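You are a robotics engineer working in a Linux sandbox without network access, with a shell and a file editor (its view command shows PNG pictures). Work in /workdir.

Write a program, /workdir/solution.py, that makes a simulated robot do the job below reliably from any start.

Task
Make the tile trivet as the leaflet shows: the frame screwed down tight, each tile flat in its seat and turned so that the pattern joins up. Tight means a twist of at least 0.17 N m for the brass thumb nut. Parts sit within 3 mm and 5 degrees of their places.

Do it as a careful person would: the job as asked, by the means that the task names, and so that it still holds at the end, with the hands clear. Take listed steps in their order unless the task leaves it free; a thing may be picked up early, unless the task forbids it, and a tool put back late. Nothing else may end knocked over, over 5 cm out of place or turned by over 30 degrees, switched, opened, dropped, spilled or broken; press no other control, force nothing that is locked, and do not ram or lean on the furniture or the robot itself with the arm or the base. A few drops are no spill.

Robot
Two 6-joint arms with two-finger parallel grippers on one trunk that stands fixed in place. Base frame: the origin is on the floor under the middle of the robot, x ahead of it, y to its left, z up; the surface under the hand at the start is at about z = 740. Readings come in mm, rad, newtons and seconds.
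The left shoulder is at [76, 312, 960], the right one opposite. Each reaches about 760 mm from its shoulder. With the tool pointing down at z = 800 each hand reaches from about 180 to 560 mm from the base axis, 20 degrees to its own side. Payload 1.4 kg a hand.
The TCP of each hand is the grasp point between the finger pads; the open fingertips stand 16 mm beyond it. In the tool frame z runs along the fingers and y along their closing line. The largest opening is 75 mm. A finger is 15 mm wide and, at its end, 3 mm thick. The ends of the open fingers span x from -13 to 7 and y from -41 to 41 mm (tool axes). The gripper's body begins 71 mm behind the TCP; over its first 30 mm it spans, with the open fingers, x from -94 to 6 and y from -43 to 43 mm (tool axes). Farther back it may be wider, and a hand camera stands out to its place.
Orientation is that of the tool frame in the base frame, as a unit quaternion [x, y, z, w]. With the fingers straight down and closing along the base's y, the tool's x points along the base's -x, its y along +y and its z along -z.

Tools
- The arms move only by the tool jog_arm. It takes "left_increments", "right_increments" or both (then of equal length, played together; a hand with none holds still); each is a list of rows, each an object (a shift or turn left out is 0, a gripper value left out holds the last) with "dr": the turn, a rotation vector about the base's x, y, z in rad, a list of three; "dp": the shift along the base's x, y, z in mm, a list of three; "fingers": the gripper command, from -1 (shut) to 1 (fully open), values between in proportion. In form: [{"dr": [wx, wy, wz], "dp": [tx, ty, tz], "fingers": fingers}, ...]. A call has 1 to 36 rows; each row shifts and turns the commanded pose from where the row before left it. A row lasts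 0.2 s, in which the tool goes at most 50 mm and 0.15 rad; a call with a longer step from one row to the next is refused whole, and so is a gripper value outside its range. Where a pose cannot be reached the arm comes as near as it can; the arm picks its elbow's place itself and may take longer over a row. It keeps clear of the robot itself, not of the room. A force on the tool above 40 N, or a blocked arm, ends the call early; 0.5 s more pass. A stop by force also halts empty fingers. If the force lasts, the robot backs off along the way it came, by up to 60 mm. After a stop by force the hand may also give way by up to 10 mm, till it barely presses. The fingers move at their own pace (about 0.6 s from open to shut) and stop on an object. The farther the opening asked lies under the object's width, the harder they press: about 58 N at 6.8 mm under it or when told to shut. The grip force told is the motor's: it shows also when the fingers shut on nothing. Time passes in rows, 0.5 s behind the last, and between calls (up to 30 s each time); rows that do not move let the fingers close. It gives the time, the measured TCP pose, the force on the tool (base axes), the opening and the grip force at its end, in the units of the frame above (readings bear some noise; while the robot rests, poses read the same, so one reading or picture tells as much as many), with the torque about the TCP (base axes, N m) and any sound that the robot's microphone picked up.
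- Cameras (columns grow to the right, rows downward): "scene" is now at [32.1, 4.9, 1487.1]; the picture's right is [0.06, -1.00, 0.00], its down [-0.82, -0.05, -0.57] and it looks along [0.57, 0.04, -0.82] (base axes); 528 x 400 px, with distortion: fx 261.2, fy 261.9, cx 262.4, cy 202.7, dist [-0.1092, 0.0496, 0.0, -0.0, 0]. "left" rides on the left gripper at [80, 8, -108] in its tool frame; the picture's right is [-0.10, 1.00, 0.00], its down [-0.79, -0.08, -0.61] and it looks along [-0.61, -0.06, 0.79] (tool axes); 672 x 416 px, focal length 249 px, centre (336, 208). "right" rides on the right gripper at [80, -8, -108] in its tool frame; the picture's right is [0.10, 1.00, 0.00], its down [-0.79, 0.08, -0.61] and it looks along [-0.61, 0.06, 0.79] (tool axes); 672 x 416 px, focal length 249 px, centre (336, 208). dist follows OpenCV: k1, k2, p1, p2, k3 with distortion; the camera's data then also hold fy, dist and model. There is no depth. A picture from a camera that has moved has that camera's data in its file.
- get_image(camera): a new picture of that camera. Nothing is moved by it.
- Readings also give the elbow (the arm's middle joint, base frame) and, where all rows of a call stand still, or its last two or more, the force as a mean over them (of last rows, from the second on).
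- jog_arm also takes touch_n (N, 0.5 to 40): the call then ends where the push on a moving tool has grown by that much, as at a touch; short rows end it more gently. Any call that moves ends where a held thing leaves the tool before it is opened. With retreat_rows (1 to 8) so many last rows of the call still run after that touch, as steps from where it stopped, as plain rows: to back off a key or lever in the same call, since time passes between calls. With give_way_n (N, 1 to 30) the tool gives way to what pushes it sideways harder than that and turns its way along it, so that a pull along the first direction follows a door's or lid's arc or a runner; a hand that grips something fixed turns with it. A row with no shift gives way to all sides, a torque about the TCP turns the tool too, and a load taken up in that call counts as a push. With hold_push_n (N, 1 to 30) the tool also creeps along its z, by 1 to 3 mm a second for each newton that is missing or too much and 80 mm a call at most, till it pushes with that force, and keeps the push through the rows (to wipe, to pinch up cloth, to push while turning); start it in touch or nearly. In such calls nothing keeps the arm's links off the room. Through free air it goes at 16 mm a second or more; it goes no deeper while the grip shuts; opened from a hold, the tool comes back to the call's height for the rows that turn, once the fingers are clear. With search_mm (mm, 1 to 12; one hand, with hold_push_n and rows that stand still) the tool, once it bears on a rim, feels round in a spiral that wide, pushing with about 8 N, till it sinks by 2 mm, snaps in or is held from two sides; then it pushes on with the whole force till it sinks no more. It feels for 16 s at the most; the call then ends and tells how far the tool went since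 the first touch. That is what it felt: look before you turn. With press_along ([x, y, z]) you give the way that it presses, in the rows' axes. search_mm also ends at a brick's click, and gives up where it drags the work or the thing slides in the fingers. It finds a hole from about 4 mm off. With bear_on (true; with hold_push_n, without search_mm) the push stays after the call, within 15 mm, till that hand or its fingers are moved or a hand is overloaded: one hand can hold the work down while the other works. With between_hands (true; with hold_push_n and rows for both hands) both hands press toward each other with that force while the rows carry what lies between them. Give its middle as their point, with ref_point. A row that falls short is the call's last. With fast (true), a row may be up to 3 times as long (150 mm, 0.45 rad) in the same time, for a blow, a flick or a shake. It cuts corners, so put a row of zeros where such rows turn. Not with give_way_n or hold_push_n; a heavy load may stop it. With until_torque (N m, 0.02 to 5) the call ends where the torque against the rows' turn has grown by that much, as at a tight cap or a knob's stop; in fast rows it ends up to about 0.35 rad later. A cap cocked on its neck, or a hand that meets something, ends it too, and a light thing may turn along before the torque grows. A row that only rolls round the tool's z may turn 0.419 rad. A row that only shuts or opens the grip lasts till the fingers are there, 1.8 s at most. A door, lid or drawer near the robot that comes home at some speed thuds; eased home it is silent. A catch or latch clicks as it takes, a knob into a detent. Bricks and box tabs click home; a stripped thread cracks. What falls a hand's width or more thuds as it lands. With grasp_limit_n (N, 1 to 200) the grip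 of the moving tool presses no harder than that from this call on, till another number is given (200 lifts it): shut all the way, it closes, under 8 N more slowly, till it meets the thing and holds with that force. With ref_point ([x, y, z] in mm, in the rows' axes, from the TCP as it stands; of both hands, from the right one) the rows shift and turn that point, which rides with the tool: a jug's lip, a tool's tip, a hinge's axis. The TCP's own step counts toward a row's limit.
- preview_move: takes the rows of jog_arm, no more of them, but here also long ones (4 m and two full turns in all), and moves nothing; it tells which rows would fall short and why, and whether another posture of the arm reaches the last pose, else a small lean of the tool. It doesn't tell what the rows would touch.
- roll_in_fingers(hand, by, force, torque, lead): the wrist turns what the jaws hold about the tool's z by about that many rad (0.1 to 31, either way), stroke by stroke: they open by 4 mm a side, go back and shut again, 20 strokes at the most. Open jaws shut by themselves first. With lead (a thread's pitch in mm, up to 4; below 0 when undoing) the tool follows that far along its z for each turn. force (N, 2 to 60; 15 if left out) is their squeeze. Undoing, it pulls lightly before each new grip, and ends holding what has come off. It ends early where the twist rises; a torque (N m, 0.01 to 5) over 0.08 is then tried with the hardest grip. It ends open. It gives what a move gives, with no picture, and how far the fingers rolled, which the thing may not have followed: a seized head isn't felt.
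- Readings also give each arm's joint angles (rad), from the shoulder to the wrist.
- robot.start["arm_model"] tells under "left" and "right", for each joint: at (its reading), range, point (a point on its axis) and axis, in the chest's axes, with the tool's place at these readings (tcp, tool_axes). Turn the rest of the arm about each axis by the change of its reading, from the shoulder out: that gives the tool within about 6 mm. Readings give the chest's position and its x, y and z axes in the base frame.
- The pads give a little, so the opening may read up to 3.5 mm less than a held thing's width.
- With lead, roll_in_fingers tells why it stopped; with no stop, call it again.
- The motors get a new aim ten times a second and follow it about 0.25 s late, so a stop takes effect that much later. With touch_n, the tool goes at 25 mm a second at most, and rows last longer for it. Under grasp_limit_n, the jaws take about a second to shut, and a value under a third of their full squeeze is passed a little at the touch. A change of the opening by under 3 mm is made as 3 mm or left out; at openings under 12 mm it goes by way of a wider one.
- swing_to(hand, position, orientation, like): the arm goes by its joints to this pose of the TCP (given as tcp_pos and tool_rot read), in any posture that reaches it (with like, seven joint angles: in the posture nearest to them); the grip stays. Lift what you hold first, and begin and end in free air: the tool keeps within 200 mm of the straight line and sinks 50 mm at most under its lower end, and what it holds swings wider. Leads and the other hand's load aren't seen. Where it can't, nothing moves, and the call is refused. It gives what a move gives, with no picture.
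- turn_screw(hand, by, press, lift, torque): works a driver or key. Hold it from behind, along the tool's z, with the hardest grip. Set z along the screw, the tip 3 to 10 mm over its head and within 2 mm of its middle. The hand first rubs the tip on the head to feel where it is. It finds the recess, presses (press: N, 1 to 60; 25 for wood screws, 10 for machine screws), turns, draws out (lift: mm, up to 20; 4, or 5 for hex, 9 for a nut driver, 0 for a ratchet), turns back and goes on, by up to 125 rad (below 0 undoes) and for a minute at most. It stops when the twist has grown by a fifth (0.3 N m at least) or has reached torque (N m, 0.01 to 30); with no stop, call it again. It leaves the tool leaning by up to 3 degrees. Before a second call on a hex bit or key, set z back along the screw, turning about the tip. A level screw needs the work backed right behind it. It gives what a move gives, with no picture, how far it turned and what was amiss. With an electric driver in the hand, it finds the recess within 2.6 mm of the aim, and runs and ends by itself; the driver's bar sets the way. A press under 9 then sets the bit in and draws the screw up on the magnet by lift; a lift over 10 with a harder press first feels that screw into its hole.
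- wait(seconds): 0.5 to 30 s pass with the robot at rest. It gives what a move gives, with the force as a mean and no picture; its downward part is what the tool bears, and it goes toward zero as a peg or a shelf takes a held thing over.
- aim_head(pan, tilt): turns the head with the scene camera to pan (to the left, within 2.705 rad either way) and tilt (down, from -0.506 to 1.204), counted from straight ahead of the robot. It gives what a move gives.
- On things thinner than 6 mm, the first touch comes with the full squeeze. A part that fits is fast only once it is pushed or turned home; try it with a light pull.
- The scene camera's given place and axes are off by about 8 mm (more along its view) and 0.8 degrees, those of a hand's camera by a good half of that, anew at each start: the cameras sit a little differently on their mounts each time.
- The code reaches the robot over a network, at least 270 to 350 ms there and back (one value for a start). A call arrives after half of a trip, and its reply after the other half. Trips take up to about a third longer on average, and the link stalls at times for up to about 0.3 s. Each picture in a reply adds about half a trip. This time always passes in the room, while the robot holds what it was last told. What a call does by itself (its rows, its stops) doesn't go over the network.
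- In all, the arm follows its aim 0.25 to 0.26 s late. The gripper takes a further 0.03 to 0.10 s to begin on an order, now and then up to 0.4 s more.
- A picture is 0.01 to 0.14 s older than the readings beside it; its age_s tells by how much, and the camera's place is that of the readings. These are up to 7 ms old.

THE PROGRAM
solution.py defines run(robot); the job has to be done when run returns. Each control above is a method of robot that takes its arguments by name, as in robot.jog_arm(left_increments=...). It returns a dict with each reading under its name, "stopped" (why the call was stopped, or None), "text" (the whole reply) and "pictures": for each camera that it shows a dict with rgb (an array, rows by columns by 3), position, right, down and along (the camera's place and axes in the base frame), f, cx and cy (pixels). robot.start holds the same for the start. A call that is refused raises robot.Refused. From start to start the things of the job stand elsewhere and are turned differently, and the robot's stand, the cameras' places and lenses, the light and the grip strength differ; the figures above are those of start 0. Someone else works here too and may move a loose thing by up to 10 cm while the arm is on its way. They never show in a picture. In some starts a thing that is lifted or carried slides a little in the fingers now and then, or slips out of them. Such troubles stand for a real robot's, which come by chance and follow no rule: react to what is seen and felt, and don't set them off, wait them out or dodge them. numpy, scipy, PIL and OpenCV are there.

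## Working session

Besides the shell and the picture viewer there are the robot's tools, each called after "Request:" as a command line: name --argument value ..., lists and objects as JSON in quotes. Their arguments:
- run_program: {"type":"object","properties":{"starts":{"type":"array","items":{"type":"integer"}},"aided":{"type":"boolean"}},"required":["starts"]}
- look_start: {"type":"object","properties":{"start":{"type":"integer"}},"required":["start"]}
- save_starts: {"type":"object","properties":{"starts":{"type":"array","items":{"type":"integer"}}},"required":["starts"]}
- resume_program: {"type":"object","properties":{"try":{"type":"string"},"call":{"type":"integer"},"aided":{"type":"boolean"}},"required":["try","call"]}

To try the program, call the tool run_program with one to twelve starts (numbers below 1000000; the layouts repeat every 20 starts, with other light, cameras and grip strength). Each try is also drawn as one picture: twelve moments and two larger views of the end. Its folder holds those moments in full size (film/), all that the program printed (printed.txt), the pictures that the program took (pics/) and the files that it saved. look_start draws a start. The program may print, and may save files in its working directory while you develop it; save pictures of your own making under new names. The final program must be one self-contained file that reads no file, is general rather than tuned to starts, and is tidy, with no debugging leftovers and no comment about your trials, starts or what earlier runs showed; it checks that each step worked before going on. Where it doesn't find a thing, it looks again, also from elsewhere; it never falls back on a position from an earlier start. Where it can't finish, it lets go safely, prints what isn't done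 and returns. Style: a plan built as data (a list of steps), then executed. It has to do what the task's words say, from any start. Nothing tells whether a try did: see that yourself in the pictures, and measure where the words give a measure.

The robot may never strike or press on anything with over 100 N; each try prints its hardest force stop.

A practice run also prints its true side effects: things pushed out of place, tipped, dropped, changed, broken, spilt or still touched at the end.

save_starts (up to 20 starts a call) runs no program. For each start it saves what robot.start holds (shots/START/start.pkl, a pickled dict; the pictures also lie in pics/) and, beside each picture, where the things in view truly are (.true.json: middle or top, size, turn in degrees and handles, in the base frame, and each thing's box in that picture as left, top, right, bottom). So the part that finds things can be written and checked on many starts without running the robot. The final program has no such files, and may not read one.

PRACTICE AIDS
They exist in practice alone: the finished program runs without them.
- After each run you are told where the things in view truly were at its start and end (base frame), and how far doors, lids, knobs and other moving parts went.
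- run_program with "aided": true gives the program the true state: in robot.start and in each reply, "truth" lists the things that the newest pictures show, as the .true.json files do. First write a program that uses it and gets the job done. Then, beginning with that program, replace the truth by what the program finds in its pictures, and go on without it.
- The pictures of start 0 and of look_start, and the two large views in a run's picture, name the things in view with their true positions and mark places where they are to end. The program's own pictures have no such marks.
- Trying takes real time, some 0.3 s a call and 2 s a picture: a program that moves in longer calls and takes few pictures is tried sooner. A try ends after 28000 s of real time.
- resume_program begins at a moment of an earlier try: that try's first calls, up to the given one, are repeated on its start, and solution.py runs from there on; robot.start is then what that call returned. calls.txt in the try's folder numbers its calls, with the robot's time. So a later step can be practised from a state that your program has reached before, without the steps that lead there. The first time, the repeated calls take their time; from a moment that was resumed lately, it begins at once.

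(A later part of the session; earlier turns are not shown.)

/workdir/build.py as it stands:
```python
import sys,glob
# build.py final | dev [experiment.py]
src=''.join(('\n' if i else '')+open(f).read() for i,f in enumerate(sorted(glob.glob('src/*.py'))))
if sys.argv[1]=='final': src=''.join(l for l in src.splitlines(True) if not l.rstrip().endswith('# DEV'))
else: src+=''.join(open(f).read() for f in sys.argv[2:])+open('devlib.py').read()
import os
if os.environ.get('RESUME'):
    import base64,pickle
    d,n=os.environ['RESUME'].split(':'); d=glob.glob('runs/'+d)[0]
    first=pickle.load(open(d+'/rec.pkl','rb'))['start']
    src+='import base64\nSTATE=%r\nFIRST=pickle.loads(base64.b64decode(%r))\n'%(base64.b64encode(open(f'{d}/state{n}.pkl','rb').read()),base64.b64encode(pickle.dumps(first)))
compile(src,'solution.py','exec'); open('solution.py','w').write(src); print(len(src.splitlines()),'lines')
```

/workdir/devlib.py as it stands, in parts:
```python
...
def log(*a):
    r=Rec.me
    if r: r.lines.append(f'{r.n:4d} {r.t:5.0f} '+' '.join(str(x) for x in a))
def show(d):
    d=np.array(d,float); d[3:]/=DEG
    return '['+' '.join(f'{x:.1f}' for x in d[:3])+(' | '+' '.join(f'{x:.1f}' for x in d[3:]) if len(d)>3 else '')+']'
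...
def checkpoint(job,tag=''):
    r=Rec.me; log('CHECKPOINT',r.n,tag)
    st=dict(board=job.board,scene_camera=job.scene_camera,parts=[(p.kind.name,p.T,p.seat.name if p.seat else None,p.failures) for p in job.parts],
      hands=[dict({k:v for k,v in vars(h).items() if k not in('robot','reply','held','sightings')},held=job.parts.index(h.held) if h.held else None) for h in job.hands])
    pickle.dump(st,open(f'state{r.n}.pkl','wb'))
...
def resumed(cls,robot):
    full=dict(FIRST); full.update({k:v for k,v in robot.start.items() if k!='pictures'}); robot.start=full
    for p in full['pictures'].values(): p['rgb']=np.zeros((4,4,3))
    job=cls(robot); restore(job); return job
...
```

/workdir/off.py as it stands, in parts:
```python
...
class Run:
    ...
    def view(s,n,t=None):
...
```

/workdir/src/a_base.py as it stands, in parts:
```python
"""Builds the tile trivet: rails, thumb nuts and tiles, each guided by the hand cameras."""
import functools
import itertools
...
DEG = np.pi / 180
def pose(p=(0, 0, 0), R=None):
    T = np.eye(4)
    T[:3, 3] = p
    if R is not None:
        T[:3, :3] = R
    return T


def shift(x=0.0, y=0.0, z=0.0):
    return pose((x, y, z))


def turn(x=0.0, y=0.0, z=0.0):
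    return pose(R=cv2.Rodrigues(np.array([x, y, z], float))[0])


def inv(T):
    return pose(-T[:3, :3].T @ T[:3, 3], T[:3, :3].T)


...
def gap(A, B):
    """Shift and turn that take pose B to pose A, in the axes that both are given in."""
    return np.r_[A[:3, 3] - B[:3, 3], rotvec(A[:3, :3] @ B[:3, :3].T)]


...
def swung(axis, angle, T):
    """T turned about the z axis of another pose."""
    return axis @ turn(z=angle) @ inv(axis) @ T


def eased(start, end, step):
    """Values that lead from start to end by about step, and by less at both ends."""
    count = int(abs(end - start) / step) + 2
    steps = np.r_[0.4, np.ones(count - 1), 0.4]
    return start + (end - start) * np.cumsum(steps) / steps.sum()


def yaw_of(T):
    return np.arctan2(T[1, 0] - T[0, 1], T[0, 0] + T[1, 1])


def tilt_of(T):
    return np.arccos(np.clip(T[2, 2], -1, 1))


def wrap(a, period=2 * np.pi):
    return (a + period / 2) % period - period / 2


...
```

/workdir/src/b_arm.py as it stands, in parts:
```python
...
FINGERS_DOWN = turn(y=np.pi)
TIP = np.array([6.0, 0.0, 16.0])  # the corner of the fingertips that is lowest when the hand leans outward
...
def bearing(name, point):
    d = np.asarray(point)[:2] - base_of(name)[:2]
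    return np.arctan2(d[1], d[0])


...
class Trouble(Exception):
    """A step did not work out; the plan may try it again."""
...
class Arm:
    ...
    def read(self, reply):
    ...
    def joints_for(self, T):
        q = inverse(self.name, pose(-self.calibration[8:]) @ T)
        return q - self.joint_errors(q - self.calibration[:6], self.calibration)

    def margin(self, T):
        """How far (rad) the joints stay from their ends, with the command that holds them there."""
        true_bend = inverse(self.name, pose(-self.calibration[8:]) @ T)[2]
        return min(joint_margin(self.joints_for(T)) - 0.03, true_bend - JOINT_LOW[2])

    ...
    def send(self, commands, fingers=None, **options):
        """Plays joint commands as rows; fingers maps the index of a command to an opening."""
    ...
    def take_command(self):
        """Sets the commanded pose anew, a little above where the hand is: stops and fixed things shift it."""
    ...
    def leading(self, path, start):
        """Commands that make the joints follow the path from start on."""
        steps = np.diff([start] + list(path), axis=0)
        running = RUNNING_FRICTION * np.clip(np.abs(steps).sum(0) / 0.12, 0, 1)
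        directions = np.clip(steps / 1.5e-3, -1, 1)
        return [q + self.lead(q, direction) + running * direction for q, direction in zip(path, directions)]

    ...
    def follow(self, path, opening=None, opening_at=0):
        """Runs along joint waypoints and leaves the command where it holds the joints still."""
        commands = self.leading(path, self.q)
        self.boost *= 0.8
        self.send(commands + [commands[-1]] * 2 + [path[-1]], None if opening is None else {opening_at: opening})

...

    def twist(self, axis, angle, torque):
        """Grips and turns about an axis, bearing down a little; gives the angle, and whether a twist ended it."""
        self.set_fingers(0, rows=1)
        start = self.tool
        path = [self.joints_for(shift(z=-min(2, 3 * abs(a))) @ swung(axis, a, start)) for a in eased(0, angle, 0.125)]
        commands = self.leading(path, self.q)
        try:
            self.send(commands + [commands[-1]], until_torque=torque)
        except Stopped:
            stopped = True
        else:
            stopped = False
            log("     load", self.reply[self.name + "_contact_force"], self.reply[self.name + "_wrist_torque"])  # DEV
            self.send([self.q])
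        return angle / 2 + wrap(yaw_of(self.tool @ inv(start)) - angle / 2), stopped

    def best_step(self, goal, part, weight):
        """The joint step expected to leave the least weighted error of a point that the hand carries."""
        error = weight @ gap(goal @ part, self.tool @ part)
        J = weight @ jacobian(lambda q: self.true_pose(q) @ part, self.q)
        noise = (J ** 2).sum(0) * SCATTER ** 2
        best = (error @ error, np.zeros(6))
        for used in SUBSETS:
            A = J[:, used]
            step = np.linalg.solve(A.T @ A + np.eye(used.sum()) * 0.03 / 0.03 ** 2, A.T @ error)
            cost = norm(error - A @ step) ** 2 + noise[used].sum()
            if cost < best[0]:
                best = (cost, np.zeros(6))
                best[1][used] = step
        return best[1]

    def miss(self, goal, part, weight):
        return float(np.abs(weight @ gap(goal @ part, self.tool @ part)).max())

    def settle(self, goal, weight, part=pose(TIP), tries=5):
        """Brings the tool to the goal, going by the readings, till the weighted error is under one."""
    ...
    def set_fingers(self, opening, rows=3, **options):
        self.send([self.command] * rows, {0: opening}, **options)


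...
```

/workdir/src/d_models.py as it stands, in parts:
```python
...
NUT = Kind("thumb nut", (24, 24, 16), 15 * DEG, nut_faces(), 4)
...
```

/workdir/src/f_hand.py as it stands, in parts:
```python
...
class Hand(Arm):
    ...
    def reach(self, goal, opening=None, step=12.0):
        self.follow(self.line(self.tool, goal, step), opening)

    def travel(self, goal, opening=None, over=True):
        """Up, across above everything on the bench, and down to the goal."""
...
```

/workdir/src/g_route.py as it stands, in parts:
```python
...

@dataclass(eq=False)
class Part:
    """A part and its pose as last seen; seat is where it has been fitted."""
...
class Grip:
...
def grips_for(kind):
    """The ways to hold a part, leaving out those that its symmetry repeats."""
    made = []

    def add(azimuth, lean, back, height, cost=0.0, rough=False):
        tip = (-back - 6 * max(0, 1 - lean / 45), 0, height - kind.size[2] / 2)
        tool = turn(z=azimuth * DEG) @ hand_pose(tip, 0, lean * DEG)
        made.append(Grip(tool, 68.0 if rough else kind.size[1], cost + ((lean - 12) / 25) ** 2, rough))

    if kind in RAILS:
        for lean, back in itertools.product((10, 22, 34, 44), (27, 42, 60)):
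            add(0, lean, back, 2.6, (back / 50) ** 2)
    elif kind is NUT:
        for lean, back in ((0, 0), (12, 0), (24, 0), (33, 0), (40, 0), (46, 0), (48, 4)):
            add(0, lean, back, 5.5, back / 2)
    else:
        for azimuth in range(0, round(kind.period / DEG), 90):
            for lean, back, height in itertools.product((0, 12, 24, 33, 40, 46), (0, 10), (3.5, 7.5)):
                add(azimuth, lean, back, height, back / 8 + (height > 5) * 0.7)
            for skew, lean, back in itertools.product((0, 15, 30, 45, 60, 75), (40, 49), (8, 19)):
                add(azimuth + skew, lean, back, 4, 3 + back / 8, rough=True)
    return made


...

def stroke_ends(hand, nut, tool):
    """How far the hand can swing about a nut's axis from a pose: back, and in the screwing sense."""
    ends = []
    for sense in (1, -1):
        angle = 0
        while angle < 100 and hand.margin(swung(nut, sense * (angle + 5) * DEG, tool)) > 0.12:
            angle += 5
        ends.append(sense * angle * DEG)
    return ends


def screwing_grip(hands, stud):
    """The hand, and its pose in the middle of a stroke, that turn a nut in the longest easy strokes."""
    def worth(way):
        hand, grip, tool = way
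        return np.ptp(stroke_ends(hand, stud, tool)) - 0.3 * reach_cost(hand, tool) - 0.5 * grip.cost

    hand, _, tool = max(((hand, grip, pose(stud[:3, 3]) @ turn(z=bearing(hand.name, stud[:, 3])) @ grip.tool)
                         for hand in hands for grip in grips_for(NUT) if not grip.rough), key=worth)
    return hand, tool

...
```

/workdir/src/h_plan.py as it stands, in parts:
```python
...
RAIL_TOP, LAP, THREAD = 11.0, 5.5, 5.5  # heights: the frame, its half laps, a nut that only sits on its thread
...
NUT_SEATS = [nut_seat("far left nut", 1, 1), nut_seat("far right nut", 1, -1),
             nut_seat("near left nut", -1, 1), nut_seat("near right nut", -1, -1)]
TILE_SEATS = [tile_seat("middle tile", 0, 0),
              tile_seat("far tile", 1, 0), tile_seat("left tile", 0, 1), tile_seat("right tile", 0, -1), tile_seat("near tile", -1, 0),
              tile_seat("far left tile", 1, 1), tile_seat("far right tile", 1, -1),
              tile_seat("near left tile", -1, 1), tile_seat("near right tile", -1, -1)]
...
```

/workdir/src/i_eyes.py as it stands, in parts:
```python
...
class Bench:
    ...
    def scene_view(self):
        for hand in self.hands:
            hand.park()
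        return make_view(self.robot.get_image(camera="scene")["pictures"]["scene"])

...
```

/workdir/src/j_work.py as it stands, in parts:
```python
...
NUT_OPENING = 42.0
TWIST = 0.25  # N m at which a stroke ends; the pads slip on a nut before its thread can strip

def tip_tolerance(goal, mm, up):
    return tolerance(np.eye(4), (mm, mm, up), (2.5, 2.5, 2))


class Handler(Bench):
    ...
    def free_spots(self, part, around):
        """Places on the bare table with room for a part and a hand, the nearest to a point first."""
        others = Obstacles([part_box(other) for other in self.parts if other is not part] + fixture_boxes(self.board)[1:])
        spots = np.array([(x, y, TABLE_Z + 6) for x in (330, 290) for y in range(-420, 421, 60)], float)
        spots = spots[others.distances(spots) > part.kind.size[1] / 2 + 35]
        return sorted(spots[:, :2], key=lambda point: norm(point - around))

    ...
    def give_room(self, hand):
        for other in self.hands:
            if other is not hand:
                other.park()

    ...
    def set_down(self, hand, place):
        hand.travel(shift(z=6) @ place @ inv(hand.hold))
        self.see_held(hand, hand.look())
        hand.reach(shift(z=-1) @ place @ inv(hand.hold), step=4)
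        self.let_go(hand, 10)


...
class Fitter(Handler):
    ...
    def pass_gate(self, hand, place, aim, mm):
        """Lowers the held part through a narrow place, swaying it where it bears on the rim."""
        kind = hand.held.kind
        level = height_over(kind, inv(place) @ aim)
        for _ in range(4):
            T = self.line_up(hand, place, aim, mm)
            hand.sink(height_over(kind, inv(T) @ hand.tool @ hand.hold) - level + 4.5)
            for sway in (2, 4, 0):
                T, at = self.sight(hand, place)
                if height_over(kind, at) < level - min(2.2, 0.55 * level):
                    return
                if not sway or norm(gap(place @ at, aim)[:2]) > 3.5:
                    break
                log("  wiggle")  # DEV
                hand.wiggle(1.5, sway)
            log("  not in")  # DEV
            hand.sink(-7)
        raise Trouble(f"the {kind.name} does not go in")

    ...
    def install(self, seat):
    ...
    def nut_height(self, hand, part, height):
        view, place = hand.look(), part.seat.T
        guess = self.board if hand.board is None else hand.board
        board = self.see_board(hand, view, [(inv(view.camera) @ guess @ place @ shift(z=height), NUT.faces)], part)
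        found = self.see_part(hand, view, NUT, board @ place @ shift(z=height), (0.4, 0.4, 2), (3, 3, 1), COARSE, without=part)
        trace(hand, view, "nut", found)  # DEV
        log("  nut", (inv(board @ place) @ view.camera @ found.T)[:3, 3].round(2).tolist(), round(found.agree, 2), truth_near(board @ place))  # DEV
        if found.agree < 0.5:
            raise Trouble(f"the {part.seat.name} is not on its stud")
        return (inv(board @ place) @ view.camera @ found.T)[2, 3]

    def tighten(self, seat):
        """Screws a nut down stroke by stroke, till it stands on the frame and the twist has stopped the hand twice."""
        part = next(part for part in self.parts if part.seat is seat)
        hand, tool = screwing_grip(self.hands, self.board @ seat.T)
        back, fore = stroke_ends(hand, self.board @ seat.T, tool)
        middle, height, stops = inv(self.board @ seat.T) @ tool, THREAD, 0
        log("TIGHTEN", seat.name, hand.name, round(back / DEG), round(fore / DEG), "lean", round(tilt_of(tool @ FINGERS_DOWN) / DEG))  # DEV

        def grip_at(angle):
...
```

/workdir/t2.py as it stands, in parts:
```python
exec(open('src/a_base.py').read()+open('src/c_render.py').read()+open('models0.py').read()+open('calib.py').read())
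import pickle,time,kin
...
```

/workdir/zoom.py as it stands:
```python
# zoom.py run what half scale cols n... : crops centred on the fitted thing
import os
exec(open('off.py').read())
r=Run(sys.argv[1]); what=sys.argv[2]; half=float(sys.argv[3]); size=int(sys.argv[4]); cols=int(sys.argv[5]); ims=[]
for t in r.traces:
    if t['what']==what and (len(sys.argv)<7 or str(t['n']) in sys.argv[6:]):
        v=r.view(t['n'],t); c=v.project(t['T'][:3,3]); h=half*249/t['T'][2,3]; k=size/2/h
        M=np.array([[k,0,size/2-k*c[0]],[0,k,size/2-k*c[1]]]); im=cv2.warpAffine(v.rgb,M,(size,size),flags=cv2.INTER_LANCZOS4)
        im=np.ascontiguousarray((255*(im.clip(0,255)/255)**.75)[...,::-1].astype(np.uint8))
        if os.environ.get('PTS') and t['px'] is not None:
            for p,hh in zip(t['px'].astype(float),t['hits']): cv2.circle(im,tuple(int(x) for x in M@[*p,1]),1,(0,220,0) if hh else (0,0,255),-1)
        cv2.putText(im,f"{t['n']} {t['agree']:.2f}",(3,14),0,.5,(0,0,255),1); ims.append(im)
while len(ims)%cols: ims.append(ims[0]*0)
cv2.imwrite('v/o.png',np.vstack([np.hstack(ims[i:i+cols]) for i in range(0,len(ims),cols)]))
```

```bash
cd /workdir; python3 - <<'E'
import re
p='src/b_arm.py'; s=open(p).read()
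a=s.index('    def twist('); b=s.index('    def best_step(')
s=s[:a]+'''    def twist(self, axis, start, first, last, **options):
        """Turns a gripped thing about an axis, bearing down a little; the angles count from the start pose."""
        path = [self.joints_for(shift(z=-min(2, 3 * abs(a))) @ swung(axis, a, start)) for a in eased(first, last, 0.125)]
        commands = self.leading(path, self.q)
        self.send(commands + [commands[-1]] * 2, **options)
        return self.reply[self.name + "_wrist_torque"][2]

'''+s[b:]
open(p,'w').write(s)

p='src/g_route.py'; s=open(p).read()
a=s.index('def stroke_ends('); b=s.index('@dataclass\nclass Options')
s=s[:a]+'''def stroke_ends(hand, nut, tool):
    """How far the hand can swing about a nut's axis, its elbow well bent: back, and in the screwing sense."""
    def easy(angle):
        T = swung(nut, angle * DEG, tool)
        return hand.margin(T) > 0.12 and hand.joints_for(T)[2] > 0.78

    return [max(itertools.takewhile(lambda a: easy(sense * a), range(0, 101, 4)), default=0) * sense * DEG for sense in (1, -1)]


def screwing_grip(hands, stud):
    """The hand, and its pose in the middle of a stroke, that turn a nut in the longest easy strokes."""
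    def worth(way):
        hand, tool = way
        return np.ptp(stroke_ends(hand, stud, tool)) - 0.3 * tilt_of(tool @ FINGERS_DOWN)

    return max(((hand, pose(stud[:3, 3]) @ turn(z=bearing(hand.name, stud[:, 3])) @ grip.tool)
                for hand in hands for grip in grips_for(NUT)), key=worth)


'''+s[b:]
s=s.replace("((0, 0), (12, 0), (24, 0), (33, 0), (40, 0), (46, 0), (48, 4)):\n            add(0, lean, back, 5.5, back / 2)","XX")
s=s.replace("for lean, back in XX","for lean in (0, 12, 24, 33, 40, 44, 48):\n            add(0, lean, 0, 5.5)")
open(p,'w').write(s)

p='src/j_work.py'; s=open(p).read()
a=s.index('    def tighten(')
s=s[:a]+'''    def stroke(self, hand, axis, angle, idle):
        """Grips a nut and turns it, first a short way to feel its twist; gives that, and the angle made."""
        hand.set_fingers(0, rows=1)
        start = hand.tool
        felt = hand.twist(axis, start, 0, -FEELING_TURN)
        twist = felt - np.median(idle or [0.1])
        idle.append(felt)
        log("  felt", round(felt, 2), round(twist, 2), hand.reply[hand.name + "_contact_force"], hand.opening)  # DEV
        if twist < TIGHT:
            with contextlib.suppress(Stopped):
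                end = hand.twist(axis, start, -FEELING_TURN, angle, until_torque=float(np.clip(TIGHT + 0.03 - twist, 0.12, 0.22)))
                log("     end", round(end, 2))  # DEV
        hand.send([hand.q])
        return twist, angle / 2 + wrap(yaw_of(hand.tool @ inv(start)) - angle / 2)

    def tighten(self, seat):
        """Screws a nut down stroke by stroke, till it stands on the frame and its twist is felt twice."""
        part = next(part for part in self.parts if part.seat is seat)
        hand, tool = screwing_grip(self.hands, self.board @ seat.T)
        back, fore = stroke_ends(hand, self.board @ seat.T, tool)
        middle, height, idle, tight = inv(self.board @ seat.T) @ tool, THREAD, [], 0
        log("TIGHTEN", seat.name, hand.name, round(back / DEG), round(fore / DEG), "lean", round(tilt_of(tool @ FINGERS_DOWN) / DEG))  # DEV

        def grip_at(angle):
            return (self.board if hand.board is None else hand.board) @ seat.T @ shift(z=height) @ turn(z=angle) @ middle

        self.give_room(hand)
        hand.travel(shift(z=16) @ grip_at(back), NUT_OPENING)
        height = self.nut_height(hand, part, height)
        hand.reach(grip_at(back), step=6)
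        for _ in range(int(14 * 2 * np.pi / (back - fore))):
            height = self.nut_height(hand, part, height)
            if not hand.settle(grip_at(back), tip_tolerance(self.board, 2.5, 1.8), tries=3):
                log("  unsettled", show(gap(hand.tool @ pose(TIP), grip_at(back) @ pose(TIP))))  # DEV
                if hand.miss(grip_at(back), pose(TIP), tip_tolerance(self.board, 3.5, 2.8)) > 1:
                    continue
            twist, turned = self.stroke(hand, hand.board @ seat.T, fore - back, idle)
            log("  turned", round(turned / DEG))  # DEV
            tight = tight + 1 if twist >= TIGHT and height < 1.5 else 0
            hand.set_fingers(NUT_OPENING, rows=2)
            if tight == 2:
                break
            hand.follow([hand.joints_for(grip_at(angle)) for angle in eased(back + turned, back, 0.125)])
            hand.command += 0.6 * (hand.q - hand.command)
        hand.reach(shift(z=22) @ hand.tool, step=7)
        hand.take_command()
        if tight < 2:
            raise Trouble(f"the {seat.name} does not come tight")
'''
s=s.replace("TWIST = 0.25  # N m at which a stroke ends; the pads slip on a nut before its thread can strip","TIGHT = 0.2  # N m beyond the friction of the arm and the thread\nFEELING_TURN = 18 * DEG")
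s=s.replace("- level + 4.5)","- level + (6 if kind is NUT else 4.5))")
open(p,'w').write(s)
p='src/a_base.py'; s=open(p).read()
s=s.replace("import functools","import contextlib\nimport functools")
open(p,'w').write(s)
E
cat > e2.py <<'E'

def experiment(robot):
    job=resumed(Fitter,robot)
    job.tighten(NUT_SEATS[1]); checkpoint(job,'tight')
    for seat in NUT_SEATS[2:]:
        job.install(seat); checkpoint(job,seat.name)
        job.tighten(seat); checkpoint(job,seat.name+' tight')
    for seat in TILE_SEATS:
        job.install(seat); checkpoint(job,seat.name)
    job.scene_view()
E
grep -n "lean in" src/g_route.py; RESUME=022_start0:267 python3 build.py dev e2.py; sed -n '410,416p' runs/022_start0/calls.txt | cut -c1-120
```

```text
63:        for lean in (0, 12, 24, 33, 40, 44, 48):
1870 lines
410 823.3 s get_image
411 825.4 s jog_arm
412 827.9 s jog_arm
413 828.2 s get_image
414 832.1 s jog_arm
415 832.4 s get_image
416 835.0 s jog_arm
```

Request:
resume_program --try "022_start0" --call 413 --aided true

```text
start 0: the program ran to its end; ended at 1047 s after 98 calls; force stops 0; side effects: none; picture: runs/023_start0/film.png
truly, at the start (base frame, mm): light frame rail middle [533.0, -143.0, 760.0], turned 0.0 degrees; light frame rail middle [533.0, -255.0, 760.0], turned 0.0 degrees; dark frame rail middle [533.0, -199.0, 760.0], turned 0.0 degrees; dark frame rail middle [533.0, -311.0, 760.0], turned 0.0 degrees; middle tile middle [466.0, 195.0, 754.0], turned 91.0 degrees; edge tile middle [364.0, 341.0, 746.0], turned -4.0 degrees; edge tile middle [505.0, 303.0, 754.0], turned -94.0 degrees; edge tile middle [530.0, 208.0, 754.0], turned -178.0 degrees; edge tile middle [631.0, 179.0, 754.0], turned -75.0 degrees; corner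 tile middle [528.0, 480.0, 752.0], turned -139.0 degrees; corner tile middle [490.0, 392.0, 754.0], turned -80.0 degrees; corner tile middle [691.0, 287.0, 754.0], turned 180.0 degrees; corner tile middle [574.0, 368.0, 754.0], turned -9.0 degrees; brass thumb nut middle [441.0, -407.0, 756.0], turned -55.0 degrees; brass thumb nut middle [512.0, -416.0, 756.0], turned 60.0 degrees; brass thumb nut middle [590.0, -398.0, 756.0], turned 38.0 degrees
truly, at the end (base frame, mm): light frame rail middle [442.0, 25.0, 763.0], turned 90.0 degrees; light frame rail middle [624.0, 26.0, 763.0], turned 90.0 degrees; dark frame rail middle [533.0, -66.0, 763.0], turned 0.0 degrees; dark frame rail middle [533.0, 117.0, 764.0], turned 0.0 degrees; middle tile middle [466.0, 195.0, 754.0], turned 91.0 degrees; edge tile middle [364.0, 341.0, 746.0], turned -4.0 degrees; edge tile middle [505.0, 303.0, 754.0], turned -94.0 degrees; edge tile middle [530.0, 208.0, 754.0], turned -178.0 degrees; edge tile middle [631.0, 180.0, 754.0], turned -75.0 degrees; corner tile middle [528.0, 483.0, 752.0], turned -140.0 degrees; corner tile middle [490.0, 392.0, 754.0], turned -80.0 degrees; corner tile middle [691.0, 288.0, 754.0], turned 180.0 degrees; corner tile middle [574.0, 369.0, 754.0], turned -9.0 degrees; brass thumb nut middle [624.0, 116.0, 777.0], turned 1.0 degrees; brass thumb nut middle [624.0, -66.0, 779.0], turned -157.0 degrees; grey work board middle [573.0, 26.0, 747.0], turned -90.0 degrees
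truly, parts that move: hall door turns from 0 (shut) to 100 (open) degrees: 0 at the start, 0 to 0 on the way, 0 at the end
Traceback (most recent call last):
  File "solution.py", line 1843, in run
    try: (globals().get('experiment') or _run)(r)
         ~~~~~~~~~~~~~~~~~~~~~~~~~~~~~~~~~~~~~^^^
  File "solution.py", line 1791, in experiment
    job.tighten(NUT_SEATS[1]); checkpoint(job,'tight')
    ~~~~~~~~~~~^^^^^^^^^^^^^^
  File "solution.py", line 1767, in tighten
    height = self.nut_height(hand, part, height)
  File "solution.py", line 1733, in nut_height
    raise Trouble(f"the {part.seat.name} is not on its stud")
<run_path>.Trouble: the far right nut is not on its stud

calls 98 time 1046.2 cpu 3
```

```bash
cd /workdir; cut -c1-150 runs/023_start0/log.txt | head -70; python3 ov.py 023 3 1 180,40,520,290 4 12 28 60 90 98
```

```text
   0     0 TIGHTEN far right nut right 52 -52 lean 48
   2   832   nut [-0.51, 1.19, 5.12] 1.0 true brass  [624.0, -65.0, 783.0] yaw108.0 tilt0
   4   835   nut [-0.41, 1.01, 5.35] 0.91 true brass  [624.0, -65.0, 783.0] yaw108.0 tilt0
   6   839   felt 0.09 -0.01 [3.6, 0.2, -0.2] 22.6
   7   844      end 0.07
   8   845   turned -103
  11   851   nut [-0.24, 0.52, 5.44] 0.78 true brass  [624.0, -65.0, 783.0] yaw4.0 tilt0
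  13   855   felt 0.1 0.01 [4.9, 0.7, 0.2] 22.6
  14   859      end 0.06
  15   860   turned -103
  18   867   nut [-0.18, 0.33, 5.23] 0.84 true brass  [624.0, -65.0, 782.0] yaw-100.0 tilt0
  20   871   felt 0.09 -0.01 [4.9, 0.6, 0.8] 22.6
  21   875      end 0.04
  22   876   turned -104
  25   883   nut [-0.46, 0.59, 4.77] 0.87 true brass  [624.0, -66.0, 782.0] yaw156.0 tilt0
  27   887   felt 0.07 -0.02 [4.4, 0.9, -0.5] 22.3
  28   891      end 0.05
  29   892   turned -103
  32   899   nut [-0.59, -0.13, 5.01] 0.83 true brass  [624.0, -66.0, 782.0] yaw52.0 tilt0
  34   903   felt 0.07 -0.02 [4.5, 2.3, 0.1] 22.3
  35   907      end 0.14
  36   908   turned -103
  39   914   nut [-0.17, 0.86, 3.89] 0.99 true brass  [624.0, -66.0, 781.0] yaw-52.0 tilt0
  42   920   felt 0.12 0.03 [3.3, -0.1, 0.4] 22.3
  43   925      end 0.1
  44   926   turned -103
  47   932   weak nut 0.67 87
  47   932   nut [-0.95, 1.34, 3.23] 0.67 true brass  [624.0, -66.0, 781.0] yaw-157.0 tilt0
  50   938   felt 0.1 0.01 [4.0, 0.5, -0.1] 22.3
  51   942      end 0.09
  52   943   turned -103
  55   950   nut [-0.24, 0.87, 3.4] 0.81 true brass  [624.0, -66.0, 781.0] yaw100.0 tilt0
  57   954   felt 0.08 -0.01 [3.4, -0.2, -0.8] 22.3
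  58   958      end 0.07
  59   959   turned -103
  62   966   weak nut 0.67 94
  62   966   nut [-0.31, 0.69, 3.17] 0.67 true brass  [624.0, -66.0, 781.0] yaw-3.0 tilt0
  64   970   felt 0.04 -0.05 [4.2, 0.8, 0.3] 22.3
  65   974      end 0.1
  66   975   turned -103
  69   981   nut [-0.35, 0.67, 3.02] 0.84 true brass  [624.0, -66.0, 780.0] yaw-105.0 tilt0
  71   986   felt 0.11 0.02 [4.0, 1.1, 0.2] 22.3
  72   990      end 0.07
  73   991   turned -103
  76   998   nut [-0.23, 0.71, 2.68] 0.89 true brass  [624.0, -66.0, 780.0] yaw152.0 tilt0
  79  1003   felt 0.1 0.01 [4.1, 0.0, -0.4] 22.3
  80  1007      end 0.1
  81  1008   turned -103
  84  1014   nut [-0.2, 0.88, 2.27] 0.87 true brass  [624.0, -66.0, 780.0] yaw49.0 tilt0
  86  1019   felt 0.1 0.01 [4.2, 0.0, -0.3] 22.3
  87  1023      end 0.12
  88  1024   turned -103
  91  1030   weak nut 0.69 96
  91  1030   nut [-0.62, 0.26, 2.53] 0.69 true brass  [624.0, -66.0, 779.0] yaw-54.0 tilt0
  93  1034   felt 0.07 -0.02 [4.8, 0.2, 0.3] 22.3
  94  1039      end 0.06
  95  1040   turned -103
  98  1046   weak nut 0.49 92
  98  1046   nut [-0.43, 0.4, 2.34] 0.49 true brass  [624.0, -66.0, 779.0] yaw-157.0 tilt0
  98  1046 Traceback (most recent call last):
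  File "solution.py", line 1843, in run
    try: (globals().get('experiment') or _run)(r)
         ~~~~~~~~~~~~~~~~~~~~~~~~~~~~~~~~~~~~~^^^
  File "solution.py", line 1791, in experiment
    job.tighten(NUT_SEATS[1]); checkpoint(job,'tight')
    ~~~~~~~~~~~^^^^^^^^^^^^^^
  File "solution.py", line 1767, in tighten
    height = self.nut_height(hand, part, height)
  File "solution.py", line 1733, in nut_height
    raise Trouble(f"the {part.seat.name} is not on its stud")
```

View /workdir/v/o.png

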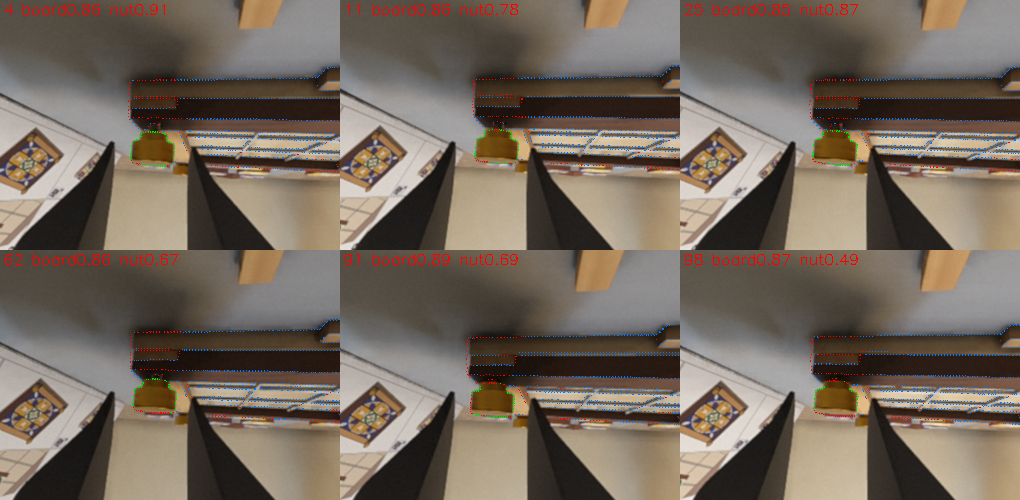

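```bash
cd /workdir; python3 zoom.py 023_start0 nut 24 250 4 2 11 39 47 62 76 91 98
```

```text
(no output)
```

View /workdir/v/o.png

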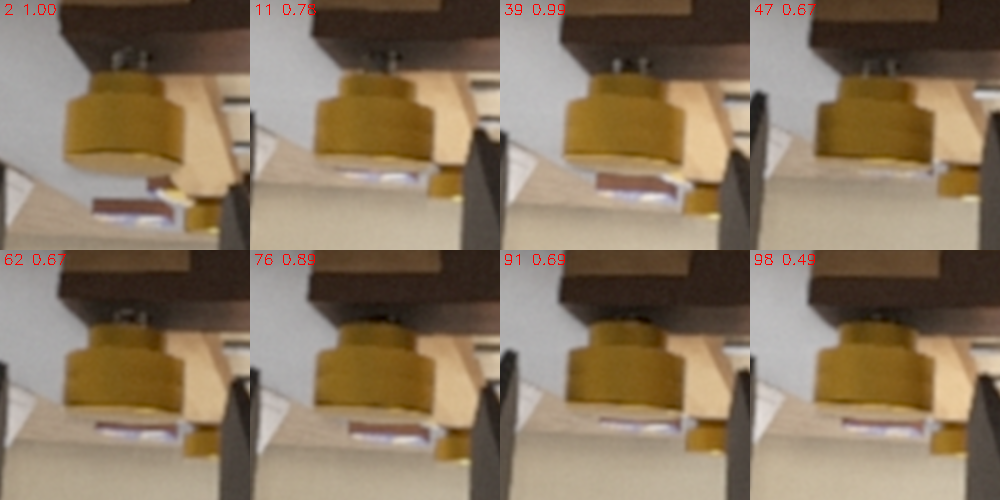

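```bash
cd /workdir; python3 - <<'E'
p='src/j_work.py'; s=open(p).read()
s=s.replace('''        if found.agree < 0.5:
            raise Trouble(f"the {part.seat.name} is not on its stud")
        return (inv(board @ place) @ view.camera @ found.T)[2, 3]
''','''        if found.agree < 0.25:
            raise Trouble(f"the {part.seat.name} is not on its stud")
        return height + 0.6 * found.agree * ((inv(board @ place) @ view.camera @ found.T)[2, 3] - height)
''')
s=s.replace('''            tight = tight + 1 if twist >= TIGHT and height < 1.5 else 0
''','''            tight = tight + 1 if twist >= TIGHT and height < 1.5 else 0
            height += THREAD_PITCH * turned / (2 * np.pi)
''')
s=s.replace("FEELING_TURN = 18 * DEG","FEELING_TURN = 18 * DEG\nTHREAD_PITCH = 1.0")
open(p,'w').write(s)
E
cat > e2.py <<'E'

def experiment(robot):
    job=resumed(Fitter,robot)
    for seat in TILE_SEATS:
        try: job.install(seat); checkpoint(job,seat.name)
        except Trouble as e:
            log('TROUBLE',e)
            for h in job.hands:
                if h.held:
                    h.reach(shift(z=30)@h.tool); job.set_down(h,pose((*job.free_spots(h.held,(330,0))[0],746))@turn(z=yaw_of(h.tool@h.hold)))
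    job.scene_view()
E
RESUME=022_start0:267 python3 build.py dev e2.py
```

```text
1873 lines
```

Request:
resume_program --try "022_start0" --call 413 --aided true

```text
start 0: the program ran to its end; ended at 1768 s after 647 calls; force stops 0; side effects: trivet tile7 is still touched; picture: runs/024_start0/film.png
truly, at the start (base frame, mm): light frame rail middle [533.0, -143.0, 760.0], turned 0.0 degrees; light frame rail middle [533.0, -255.0, 760.0], turned 0.0 degrees; dark frame rail middle [533.0, -199.0, 760.0], turned 0.0 degrees; dark frame rail middle [533.0, -311.0, 760.0], turned 0.0 degrees; middle tile middle [466.0, 195.0, 754.0], turned 91.0 degrees; edge tile middle [364.0, 341.0, 746.0], turned -4.0 degrees; edge tile middle [505.0, 303.0, 754.0], turned -94.0 degrees; edge tile middle [530.0, 208.0, 754.0], turned -178.0 degrees; edge tile middle [631.0, 179.0, 754.0], turned -75.0 degrees; corner tile middle [528.0, 480.0, 752.0], turned -139.0 degrees; corner tile middle [490.0, 392.0, 754.0], turned -80.0 degrees; corner tile middle [691.0, 287.0, 754.0], turned 180.0 degrees; corner tile middle [574.0, 368.0, 754.0], turned -9.0 degrees; brass thumb nut middle [441.0, -407.0, 756.0], turned -55.0 degrees; brass thumb nut middle [512.0, -416.0, 756.0], turned 60.0 degrees; brass thumb nut middle [590.0, -398.0, 756.0], turned 38.0 degrees
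truly, at the end (base frame, mm): light frame rail middle [442.0, 24.0, 763.0], turned 90.0 degrees; light frame rail middle [624.0, 25.0, 763.0], turned 90.0 degrees; dark frame rail middle [533.0, -67.0, 763.0], turned 0.0 degrees; dark frame rail middle [533.0, 116.0, 764.0], turned 0.0 degrees; middle tile middle [319.0, -10.0, 746.0], turned 91.0 degrees; edge tile middle [315.0, -130.0, 746.0], turned 88.0 degrees; edge tile middle [587.0, 25.0, 764.0], turned -90.0 degrees; edge tile middle [530.0, 208.0, 754.0], turned -178.0 degrees; edge tile middle [533.0, -29.0, 764.0], turned 180.0 degrees; corner tile middle [353.0, 83.0, 750.0], turned -116.0 degrees; corner tile middle [691.0, 287.0, 754.0], turned 180.0 degrees; corner tile middle [586.0, 79.0, 764.0], turned 0.0 degrees; brass thumb nut middle [625.0, 115.0, 777.0], turned 2.0 degrees; brass thumb nut middle [625.0, -67.0, 783.0], turned 114.0 degrees; brass thumb nut middle [590.0, -398.0, 756.0], turned 38.0 degrees; brass thumb nut middle [678.0, -418.0, 756.0], turned 6.0 degrees
truly, parts that move: hall door turns from 0 (shut) to 100 (open) degrees: 0 at the start, 0 to 0 on the way, 0 at the end
 try: (globals().get('experiment') or _run)(r)
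         ~~~~~~~~~~~~~~~~~~~~~~~~~~~~~~~~~~~~~^^^
  File "solution.py", line 1799, in experiment
    h.reach(shift(z=30)@h.tool); job.set_down(h,pose((*job.free_spots(h.held,(330,0))[0],746))@turn(z=yaw_of(h.tool@h.hold)))
                                 ~~~~~~~~~~~~^^^^^^^^^^^^^^^^^^^^^^^^^^^^^^^^^^^^^^^^^^^^^^^^^^^^^^^^^^^^^^^^^^^^^^^^^^^^^^^^
  File "solution.py", line 1596, in set_down
    self.see_held(hand, hand.look())
    ~~~~~~~~~~~~~^^^^^^^^^^^^^^^^^^^
  File "solution.py", line 1455, in see_held
    raise Trouble(f"the {kind.name} is not to be seen in the fingers")
<run_path>.Trouble: the corner tile is not to be seen in the fingers

calls 647 time 1767.5 cpu 83
```

```bash
cd /workdir; cut -c1-160 runs/024_start0/log.txt | grep -v "miss \[" | head -150
```

```text
   0     0 TAKE middle tile left lean24 side0 az0 tip[-2.8  0.  -2.5] final cost3.2
   3   840   with left lean24 side0 az1 tip[-2.8  0.  -2.5] final cost3.2 [474.4 208.3 751.7 | 0.4 0.0 1.3]
   5   843   tip off [0.3 1.4 2.5 | -0.1 0.1 -0.1]
   7   846   tip off [0.2 1.2 -1.0 | -0.0 0.3 -0.0]
  10   850   tip off [0.0 -0.5 -0.7 | 1.0 -0.1 -0.1]
  11   852   closed 49.0 58.2
  13   854   hold off [-1.0 0.1 0.4 | 1.1 -0.2 -0.5] 49.0
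  13   854 INSERT middle tile drop 0.0 slant 0.0
  15   861   at [-0.9 0.5 5.9 | -0.2 0.3 -0.6] hold [1.3 0.0 15.4] 0.96
  17   863   at [-0.4 0.0 6.0 | -0.4 0.1 0.0] hold [1.3 0.0 15.5] 0.96
  19   865   at [0.7 -0.7 6.2 | -0.6 -0.1 -0.0] hold [1.3 0.0 15.5] 0.96
  21   867   at [-1.2 0.1 2.4 | -0.2 0.6 -0.1] hold [1.8 0.1 14.8] 0.96
  21   867   wiggle
  24   873   at [-0.3 -0.8 1.6 | -0.4 0.4 -0.0] hold [1.9 0.0 14.7] 0.96
  24   873   wiggle
  27   880   at [0.3 -1.6 1.9 | -0.8 0.4 0.2] hold [2.3 0.1 14.0] 0.96
  27   880   not in
  29   882   at [-4.4 -1.5 6.6 | -0.4 1.9 0.4] hold [5.8 0.5 9.1] 0.96
  31   884   at [-6.7 -0.7 8.2 | -0.2 2.6 0.3] hold [8.1 0.8 5.9] 0.96
  33   887   at [-1.5 -0.9 4.2 | -0.2 -0.2 -0.6] hold [4.3 0.4 11.1] 1.01
  35   889   at [-0.9 -1.1 3.8 | -0.2 -0.4 -0.1] hold [4.0 0.3 11.7] 1.01
  37   891   at [-0.3 -1.2 3.5 | -0.2 -0.7 0.1] hold [3.5 0.3 12.3] 1.01
  39   893   at [-3.4 1.2 6.0 | 0.4 0.0 0.3] hold [5.7 0.5 9.3] 1.01
  41   895   at [-6.0 1.0 8.0 | 0.3 0.8 0.1] hold [7.8 0.8 6.2] 1.01
  43   897   at [-6.3 1.3 8.1 | 0.4 0.9 -0.2] hold [8.1 0.9 5.8] 1.01
  45   900   at [-6.0 1.2 7.9 | 0.5 0.8 -0.1] hold [7.8 0.8 6.1] 1.01
  47   902   at [-5.5 1.1 7.5 | 0.5 0.6 -0.2] hold [7.5 0.8 6.6] 1.01
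  49   904   at [-4.9 1.0 7.0 | 0.4 0.3 -0.3] hold [7.0 0.7 7.3] 1.01
  51   906   at [-4.6 0.9 6.8 | 0.5 0.2 -0.2] hold [6.8 0.7 7.6] 1.01
  53   909   at [-4.0 0.8 6.4 | 0.5 0.0 -0.2] hold [6.4 0.6 8.2] 1.01
  55   911   at [-3.5 0.7 6.0 | 0.5 -0.2 -0.2] hold [6.0 0.6 8.7] 1.02
  57   913   at [-2.4 0.5 5.4 | 0.9 -0.6 0.4] hold [5.3 0.4 9.8] 1.02
  59   916   at [-3.6 0.5 5.9 | 0.7 -0.2 -0.1] hold [6.0 0.6 8.7] 1.02
  59   916   not in
  61   918   at [3.6 -0.7 6.9 | 0.2 -2.4 -0.6] hold [2.1 0.1 14.3] 1.02
  63   920   at [1.0 -0.5 5.3 | -0.1 -1.8 -0.0] hold [1.4 0.0 15.2] 1.02
  65   922   at [-0.7 0.2 2.4 | 0.2 -1.2 -0.0] hold [2.1 0.1 14.3] 1.02
  65   922   wiggle
  68   928   at [-0.2 0.1 2.0 | 0.2 -1.3 0.2] hold [2.2 0.1 14.2] 1.02
  68   928   wiggle
  71   934   at [-0.3 0.1 2.1 | 0.2 -1.2 0.3] hold [2.3 0.1 14.0] 1.02
  71   934   not in
  73   937   at [0.3 0.4 5.2 | 0.1 -1.5 0.2] hold [1.7 0.1 14.8] 1.02
  75   939   at [1.8 -0.3 5.1 | -0.1 -1.9 0.2] hold [1.3 -0.0 15.3] 1.02
  77   941   at [0.2 -0.9 5.0 | -0.2 -1.5 0.1] hold [1.8 0.0 14.6] 1.03
  79   943   at [-1.0 -0.3 2.5 | 0.1 -1.0 0.2] hold [2.2 0.1 14.1] 1.03
  79   943   wiggle
  82   950   at [-0.8 0.1 2.2 | 0.2 -1.0 0.3] hold [2.4 0.1 13.8] 1.03
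  82   950   wiggle
  85   956   at [-0.4 0.1 2.0 | 0.2 -1.1 0.3] hold [2.2 0.1 14.1] 1.03
  85   956   not in
  86   958 TROUBLE the middle tile does not go in
  92   973 TAKE edge tile left lean33 side0 az0 tip[-1.6  0.  -2.5] final cost4.1
  94   979   with left lean33 side0 az-4 tip[-1.6  0.  -2.5] final cost4.2 [513.4 317.9 751.1 | 0.5 -0.2 -4.3]
  96   982   tip off [-0.8 0.2 3.0 | -0.3 0.1 -0.2]
  98   984   tip off [-0.3 0.1 15.3 | -0.3 -0.1 -0.2]
 100   986   tip off [-0.7 1.4 0.3 | 0.0 0.3 0.2]
 101   989   closed 49.0 57.9
 103   991   hold off [-1.7 -0.2 2.0 | 0.3 -0.5 0.4] 49.0
 103   991 INSERT far tile drop 0.0 slant 0.0
 105   998   at [-5.1 -1.6 15.8 | -0.1 0.5 -1.2] hold [1.7 -0.2 16.6] 0.87
 107  1000   at [-2.1 0.3 12.7 | 0.2 -0.2 -0.4] hold [1.6 -0.1 16.8] 0.87
 109  1002   at [-1.8 0.0 12.9 | 0.1 -0.3 -0.2] hold [1.7 -0.2 16.8] 0.87
 111  1005   at [-3.2 1.0 10.6 | 0.3 0.0 -0.2] hold [1.7 -0.2 16.7] 0.87
 111  1005   wiggle
 114  1011   at [-4.5 -0.6 1.3 | -0.1 0.4 -1.0] hold [0.5 -0.3 18.4] 0.88
 115  1011   at [-3.5 -0.6 0.8 | -0.4 0.2 -1.5] hold [-0.1 -0.3 19.4] 0.88
 117  1014   at [-3.8 0.6 4.4 | -0.1 -0.0 0.4] hold [1.3 -0.2 17.4] 0.88
 119  1017   at [0.1 -0.2 6.2 | -0.1 -1.1 0.3] hold [1.4 -0.2 17.0] 0.89
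 121  1019   at [-7.6 -0.0 8.0 | 1.4 0.2 2.8] hold [6.4 0.1 10.1] 0.89
 123  1021   at [-2.9 1.1 4.2 | 2.4 -0.7 -0.6] hold [4.8 0.1 12.2] 0.89
 125  1023   at [-0.4 1.1 3.1 | 1.7 -1.2 -0.8] hold [3.4 0.3 14.3] 0.89
 127  1026   at [0.6 0.1 2.8 | 1.2 -1.4 -0.5] hold [2.9 0.1 15.0] 0.9
 129  1028   at [0.6 0.1 2.2 | 1.0 -1.3 -1.0] hold [2.4 0.0 15.7] 0.9
 131  1030   at [-0.1 0.1 2.5 | 0.7 -1.1 -0.3] hold [2.4 0.0 15.7] 0.9
 133  1032   at [-4.9 0.2 6.3 | 1.4 -0.4 2.0] hold [5.4 0.2 11.6] 0.9
 135  1034   at [-3.4 0.8 4.4 | 2.2 -0.9 -0.0] hold [5.2 0.1 11.7] 0.91
 137  1037   at [-0.5 0.7 3.2 | 1.5 -1.4 -0.9] hold [3.5 0.1 14.2] 0.91
 139  1039   at [1.0 0.3 2.4 | 1.4 -1.7 -1.6] hold [2.6 0.0 15.5] 0.91
 139  1039   wiggle
 142  1045   at [1.8 0.0 1.9 | 1.2 -1.9 -1.4] hold [2.1 -0.0 16.1] 0.91
 142  1045   wiggle
 145  1052   at [1.2 -1.0 1.3 | 0.9 -1.8 -1.1] hold [2.6 -0.0 15.5] 0.91
 145  1052   not in
 147  1054   at [1.1 -0.9 1.5 | 1.0 -1.8 -1.0] hold [2.6 0.0 15.4] 0.91
 149  1056   at [0.6 -0.4 1.4 | 0.8 -1.7 -0.3] hold [2.6 0.0 15.4] 0.91
 151  1058   at [0.8 -0.4 1.9 | 0.7 -1.7 -0.2] hold [2.6 0.0 15.5] 0.91
 153  1060   at [-0.6 0.0 4.2 | 0.7 -1.6 0.4] hold [3.2 0.2 14.7] 0.91
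 155  1062   at [-2.8 0.4 5.1 | 1.4 -1.1 1.2] hold [4.6 0.3 12.6] 0.91
 157  1064   at [-4.2 0.7 6.0 | 2.0 -1.0 1.2] hold [5.7 0.4 10.9] 0.92
 159  1067   at [-1.1 -1.8 3.2 | -1.1 -0.3 -3.1] hold [3.6 0.2 13.9] 0.92
 161  1069   at [-0.1 -0.1 2.8 | -0.2 0.2 0.3] hold [3.5 0.2 14.2] 0.85
 163  1071   at [-1.8 0.1 4.0 | 0.3 0.5 1.0] hold [4.2 0.1 13.1] 0.85
 165  1073   at [1.2 0.4 2.4 | 0.2 -0.2 -0.6] hold [2.7 0.0 15.4] 0.85
 167  1075   at [-0.6 -0.2 3.4 | -0.1 0.1 0.2] hold [3.5 0.1 14.2] 0.86
 169  1077   at [-0.1 -0.1 3.2 | -0.1 0.1 -0.0] hold [3.2 0.1 14.7] 0.86
 171  1080   at [0.8 -0.3 1.8 | 0.0 -0.1 -0.3] hold [2.4 -0.0 15.7] 0.86
 171  1080   wiggle
 174  1086   at [1.7 -1.1 0.6 | -0.2 -0.3 -0.5] hold [2.5 -0.0 15.6] 0.86
 175  1086   at [0.9 -1.0 1.0 | -0.3 -0.2 -0.6] hold [3.0 0.1 14.9] 0.86
 178  1092   seated [-0.8 -0.7 0.3 | -0.4 -0.4 -0.5] height 0.6 0.97 true edge t [586.0, 26.0, 764.0] yaw-90.0 tilt0
 178  1092 CHECKPOINT 178 far tile
 178  1092 TAKE edge tile left lean24 side0 az-90 tip[ 2.8 -0.  -2.5] final cost3.9
 180  1103   with left lean24 side0 az-94 tip[ 2.8 -0.  -2.5] final cost4.8 [368.5 353.4 742.5 | 0.7 0.4 85.7]
 182  1106   tip off [0.2 -0.9 2.8 | -0.3 0.3 -0.3]
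 184  1109   part again 0.6
 184  1109   weak part 0.6 328
 184  1109   tip off [-0.7 -0.8 -0.4 | -0.3 -0.3 0.1]
 185  1112   closed 49.0 58.5
 187  1114   weak held 0.68 279
 187  1114   hold off [0.3 -0.0 -0.5 | 0.5 0.4 -0.0] 49.0
 187  1114 INSERT left tile drop 0.0 slant 0.0
 189  1122   at [-5.4 1.0 18.1 | 0.4 0.6 -1.3] hold [2.6 -0.1 14.5] 0.92
 191  1124   at [0.1 1.9 10.1 | 0.7 -0.9 -0.1] hold [2.8 -0.0 14.2] 0.92
 193  1126   at [0.1 2.6 10.1 | 0.8 -0.9 -0.2] hold [2.9 -0.0 14.1] 0.93
 195  1128   at [-1.6 -0.8 14.6 | -0.3 1.1 0.3] hold [2.5 0.1 13.7] 0.93
 197  1130   at [-1.2 0.9 9.3 | 0.2 -0.7 0.1] hold [2.8 -0.1 14.2] 0.93
 198  1130   at [-1.0 1.0 9.4 | 0.5 -0.9 -0.2] hold [3.0 -0.0 14.0] 0.93
 200  1132   at [-1.2 -1.9 9.1 | -0.2 -0.8 0.0] hold [3.0 -0.0 14.0] 0.93
 202  1134   at [-1.2 -1.9 9.1 | -0.3 -0.9 0.0] hold [3.0 -0.0 14.0] 0.93
 204  1136   at [-1.4 -1.7 8.8 | -0.2 -0.9 -0.1] hold [2.9 -0.0 14.0] 0.93
 206  1138   at [-1.7 0.7 2.9 | 0.3 -1.0 -0.0] hold [2.8 -0.0 14.2] 0.93
 208  1140   at [-1.8 0.5 2.9 | 0.2 -1.0 0.1] hold [2.7 -0.0 14.3] 0.93
 210  1142   at [-1.8 0.5 2.9 | 0.1 -1.2 0.1] hold [2.7 -0.0 14.2] 0.93
 212  1144   at [-1.8 0.5 3.0 | 0.1 -1.3 0.2] hold [2.7 -0.0 14.3] 0.93
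 214  1146   at [-1.6 0.4 3.2 | 0.1 -1.4 0.1] hold [2.8 -0.0 14.1] 0.93
 216  1148   at [-1.7 0.0 3.6 | -0.0 -1.5 0.1] hold [2.8 -0.0 14.1] 0.93
 218  1150   at [-2.2 -1.9 5.7 | -0.4 -1.5 0.1] hold [2.9 0.0 13.9] 0.92
 220  1152   at [-1.4 -1.5 5.7 | -0.3 -1.8 0.0] hold [3.0 0.0 13.9] 0.92
 222  1154   at [-1.5 -1.4 5.6 | -0.3 -1.7 0.0] hold [2.9 -0.0 13.9] 0.92
 224  1156   at [-1.5 -1.4 5.5 | -0.3 -1.7 0.0] hold [2.9 -0.0 14.0] 0.92
 226  1157   at [-1.5 -1.1 5.3 | -0.2 -1.8 -0.0] hold [2.9 -0.0 14.0] 0.92
 228  1160   at [-1.8 0.8 2.1 | 0.0 -1.6 0.1] hold [2.7 -0.0 14.3] 0.93
 228  1160   wiggle
 231  1166   at [-2.1 0.8 1.7 | 0.1 -1.5 -0.0] hold [2.7 -0.0 14.3] 0.93
 231  1166   wiggle
 234  1172   at [-3.7 0.5 1.8 | 0.2 -1.0 -0.0] hold [2.7 0.0 14.2] 0.93
 234  1172   not in
 236  1174   at [-3.9 -1.3 7.1 | -0.5 -1.2 -0.1] hold [3.1 0.0 13.8] 0.93
 238  1177   at [-1.6 -0.5 6.5 | -0.2 -1.9 -0.1] hold [2.9 0.0 14.0] 0.93
 240  1179   at [-1.6 -0.6 6.5 | -0.2 -1.8 -0.1] hold [2.9 -0.0 14.0] 0.93
 242  1180   at [-1.7 -0.7 6.4 | -0.2 -1.9 -0.2] hold [2.9 -0.0 14.1] 0.93
 244  1182   at [-1.6 -0.7 6.5 | -0.3 -1.9 -0.2] hold [2.9 -0.0 14.0] 0.93
 246  1184   at [-1.7 -0.7 6.4 | -0.3 -1.9 -0.2] hold [2.9 0.0 14.0] 0.93
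 248  1186   at [-1.6 -0.7 6.5 | -0.3 -2.0 -0.2] hold [2.9 0.0 14.0] 0.93
 250  1188   at [-1.8 -0.6 6.4 | -0.3 -1.9 -0.2] hold [2.8 -0.0 14.1] 0.93
 252  1190   at [-1.8 -0.6 6.3 | -0.3 -1.9 -0.2] hold [2.8 -0.0 14.2] 0.93
 254  1192   at [-1.8 -0.6 6.3 | -0.4 -2.0 -0.2] hold [2.8 -0.0 14.2] 0.93
 256  1194   at [-1.7 -0.6 6.3 | -0.4 -2.1 -0.1] hold [2.8 -0.0 14.1] 0.93
 258  1196   at [-1.8 -0.6 6.2 | -0.4 -2.1 -0.1] hold [2.8 -0.0 14.1] 0.93
```

```bash
cd /workdir; PTS=1 python3 zoom.py 024_start0 held 48 330 4 15 21 29 31 37 43 63 121
```

```text
(no output)
```

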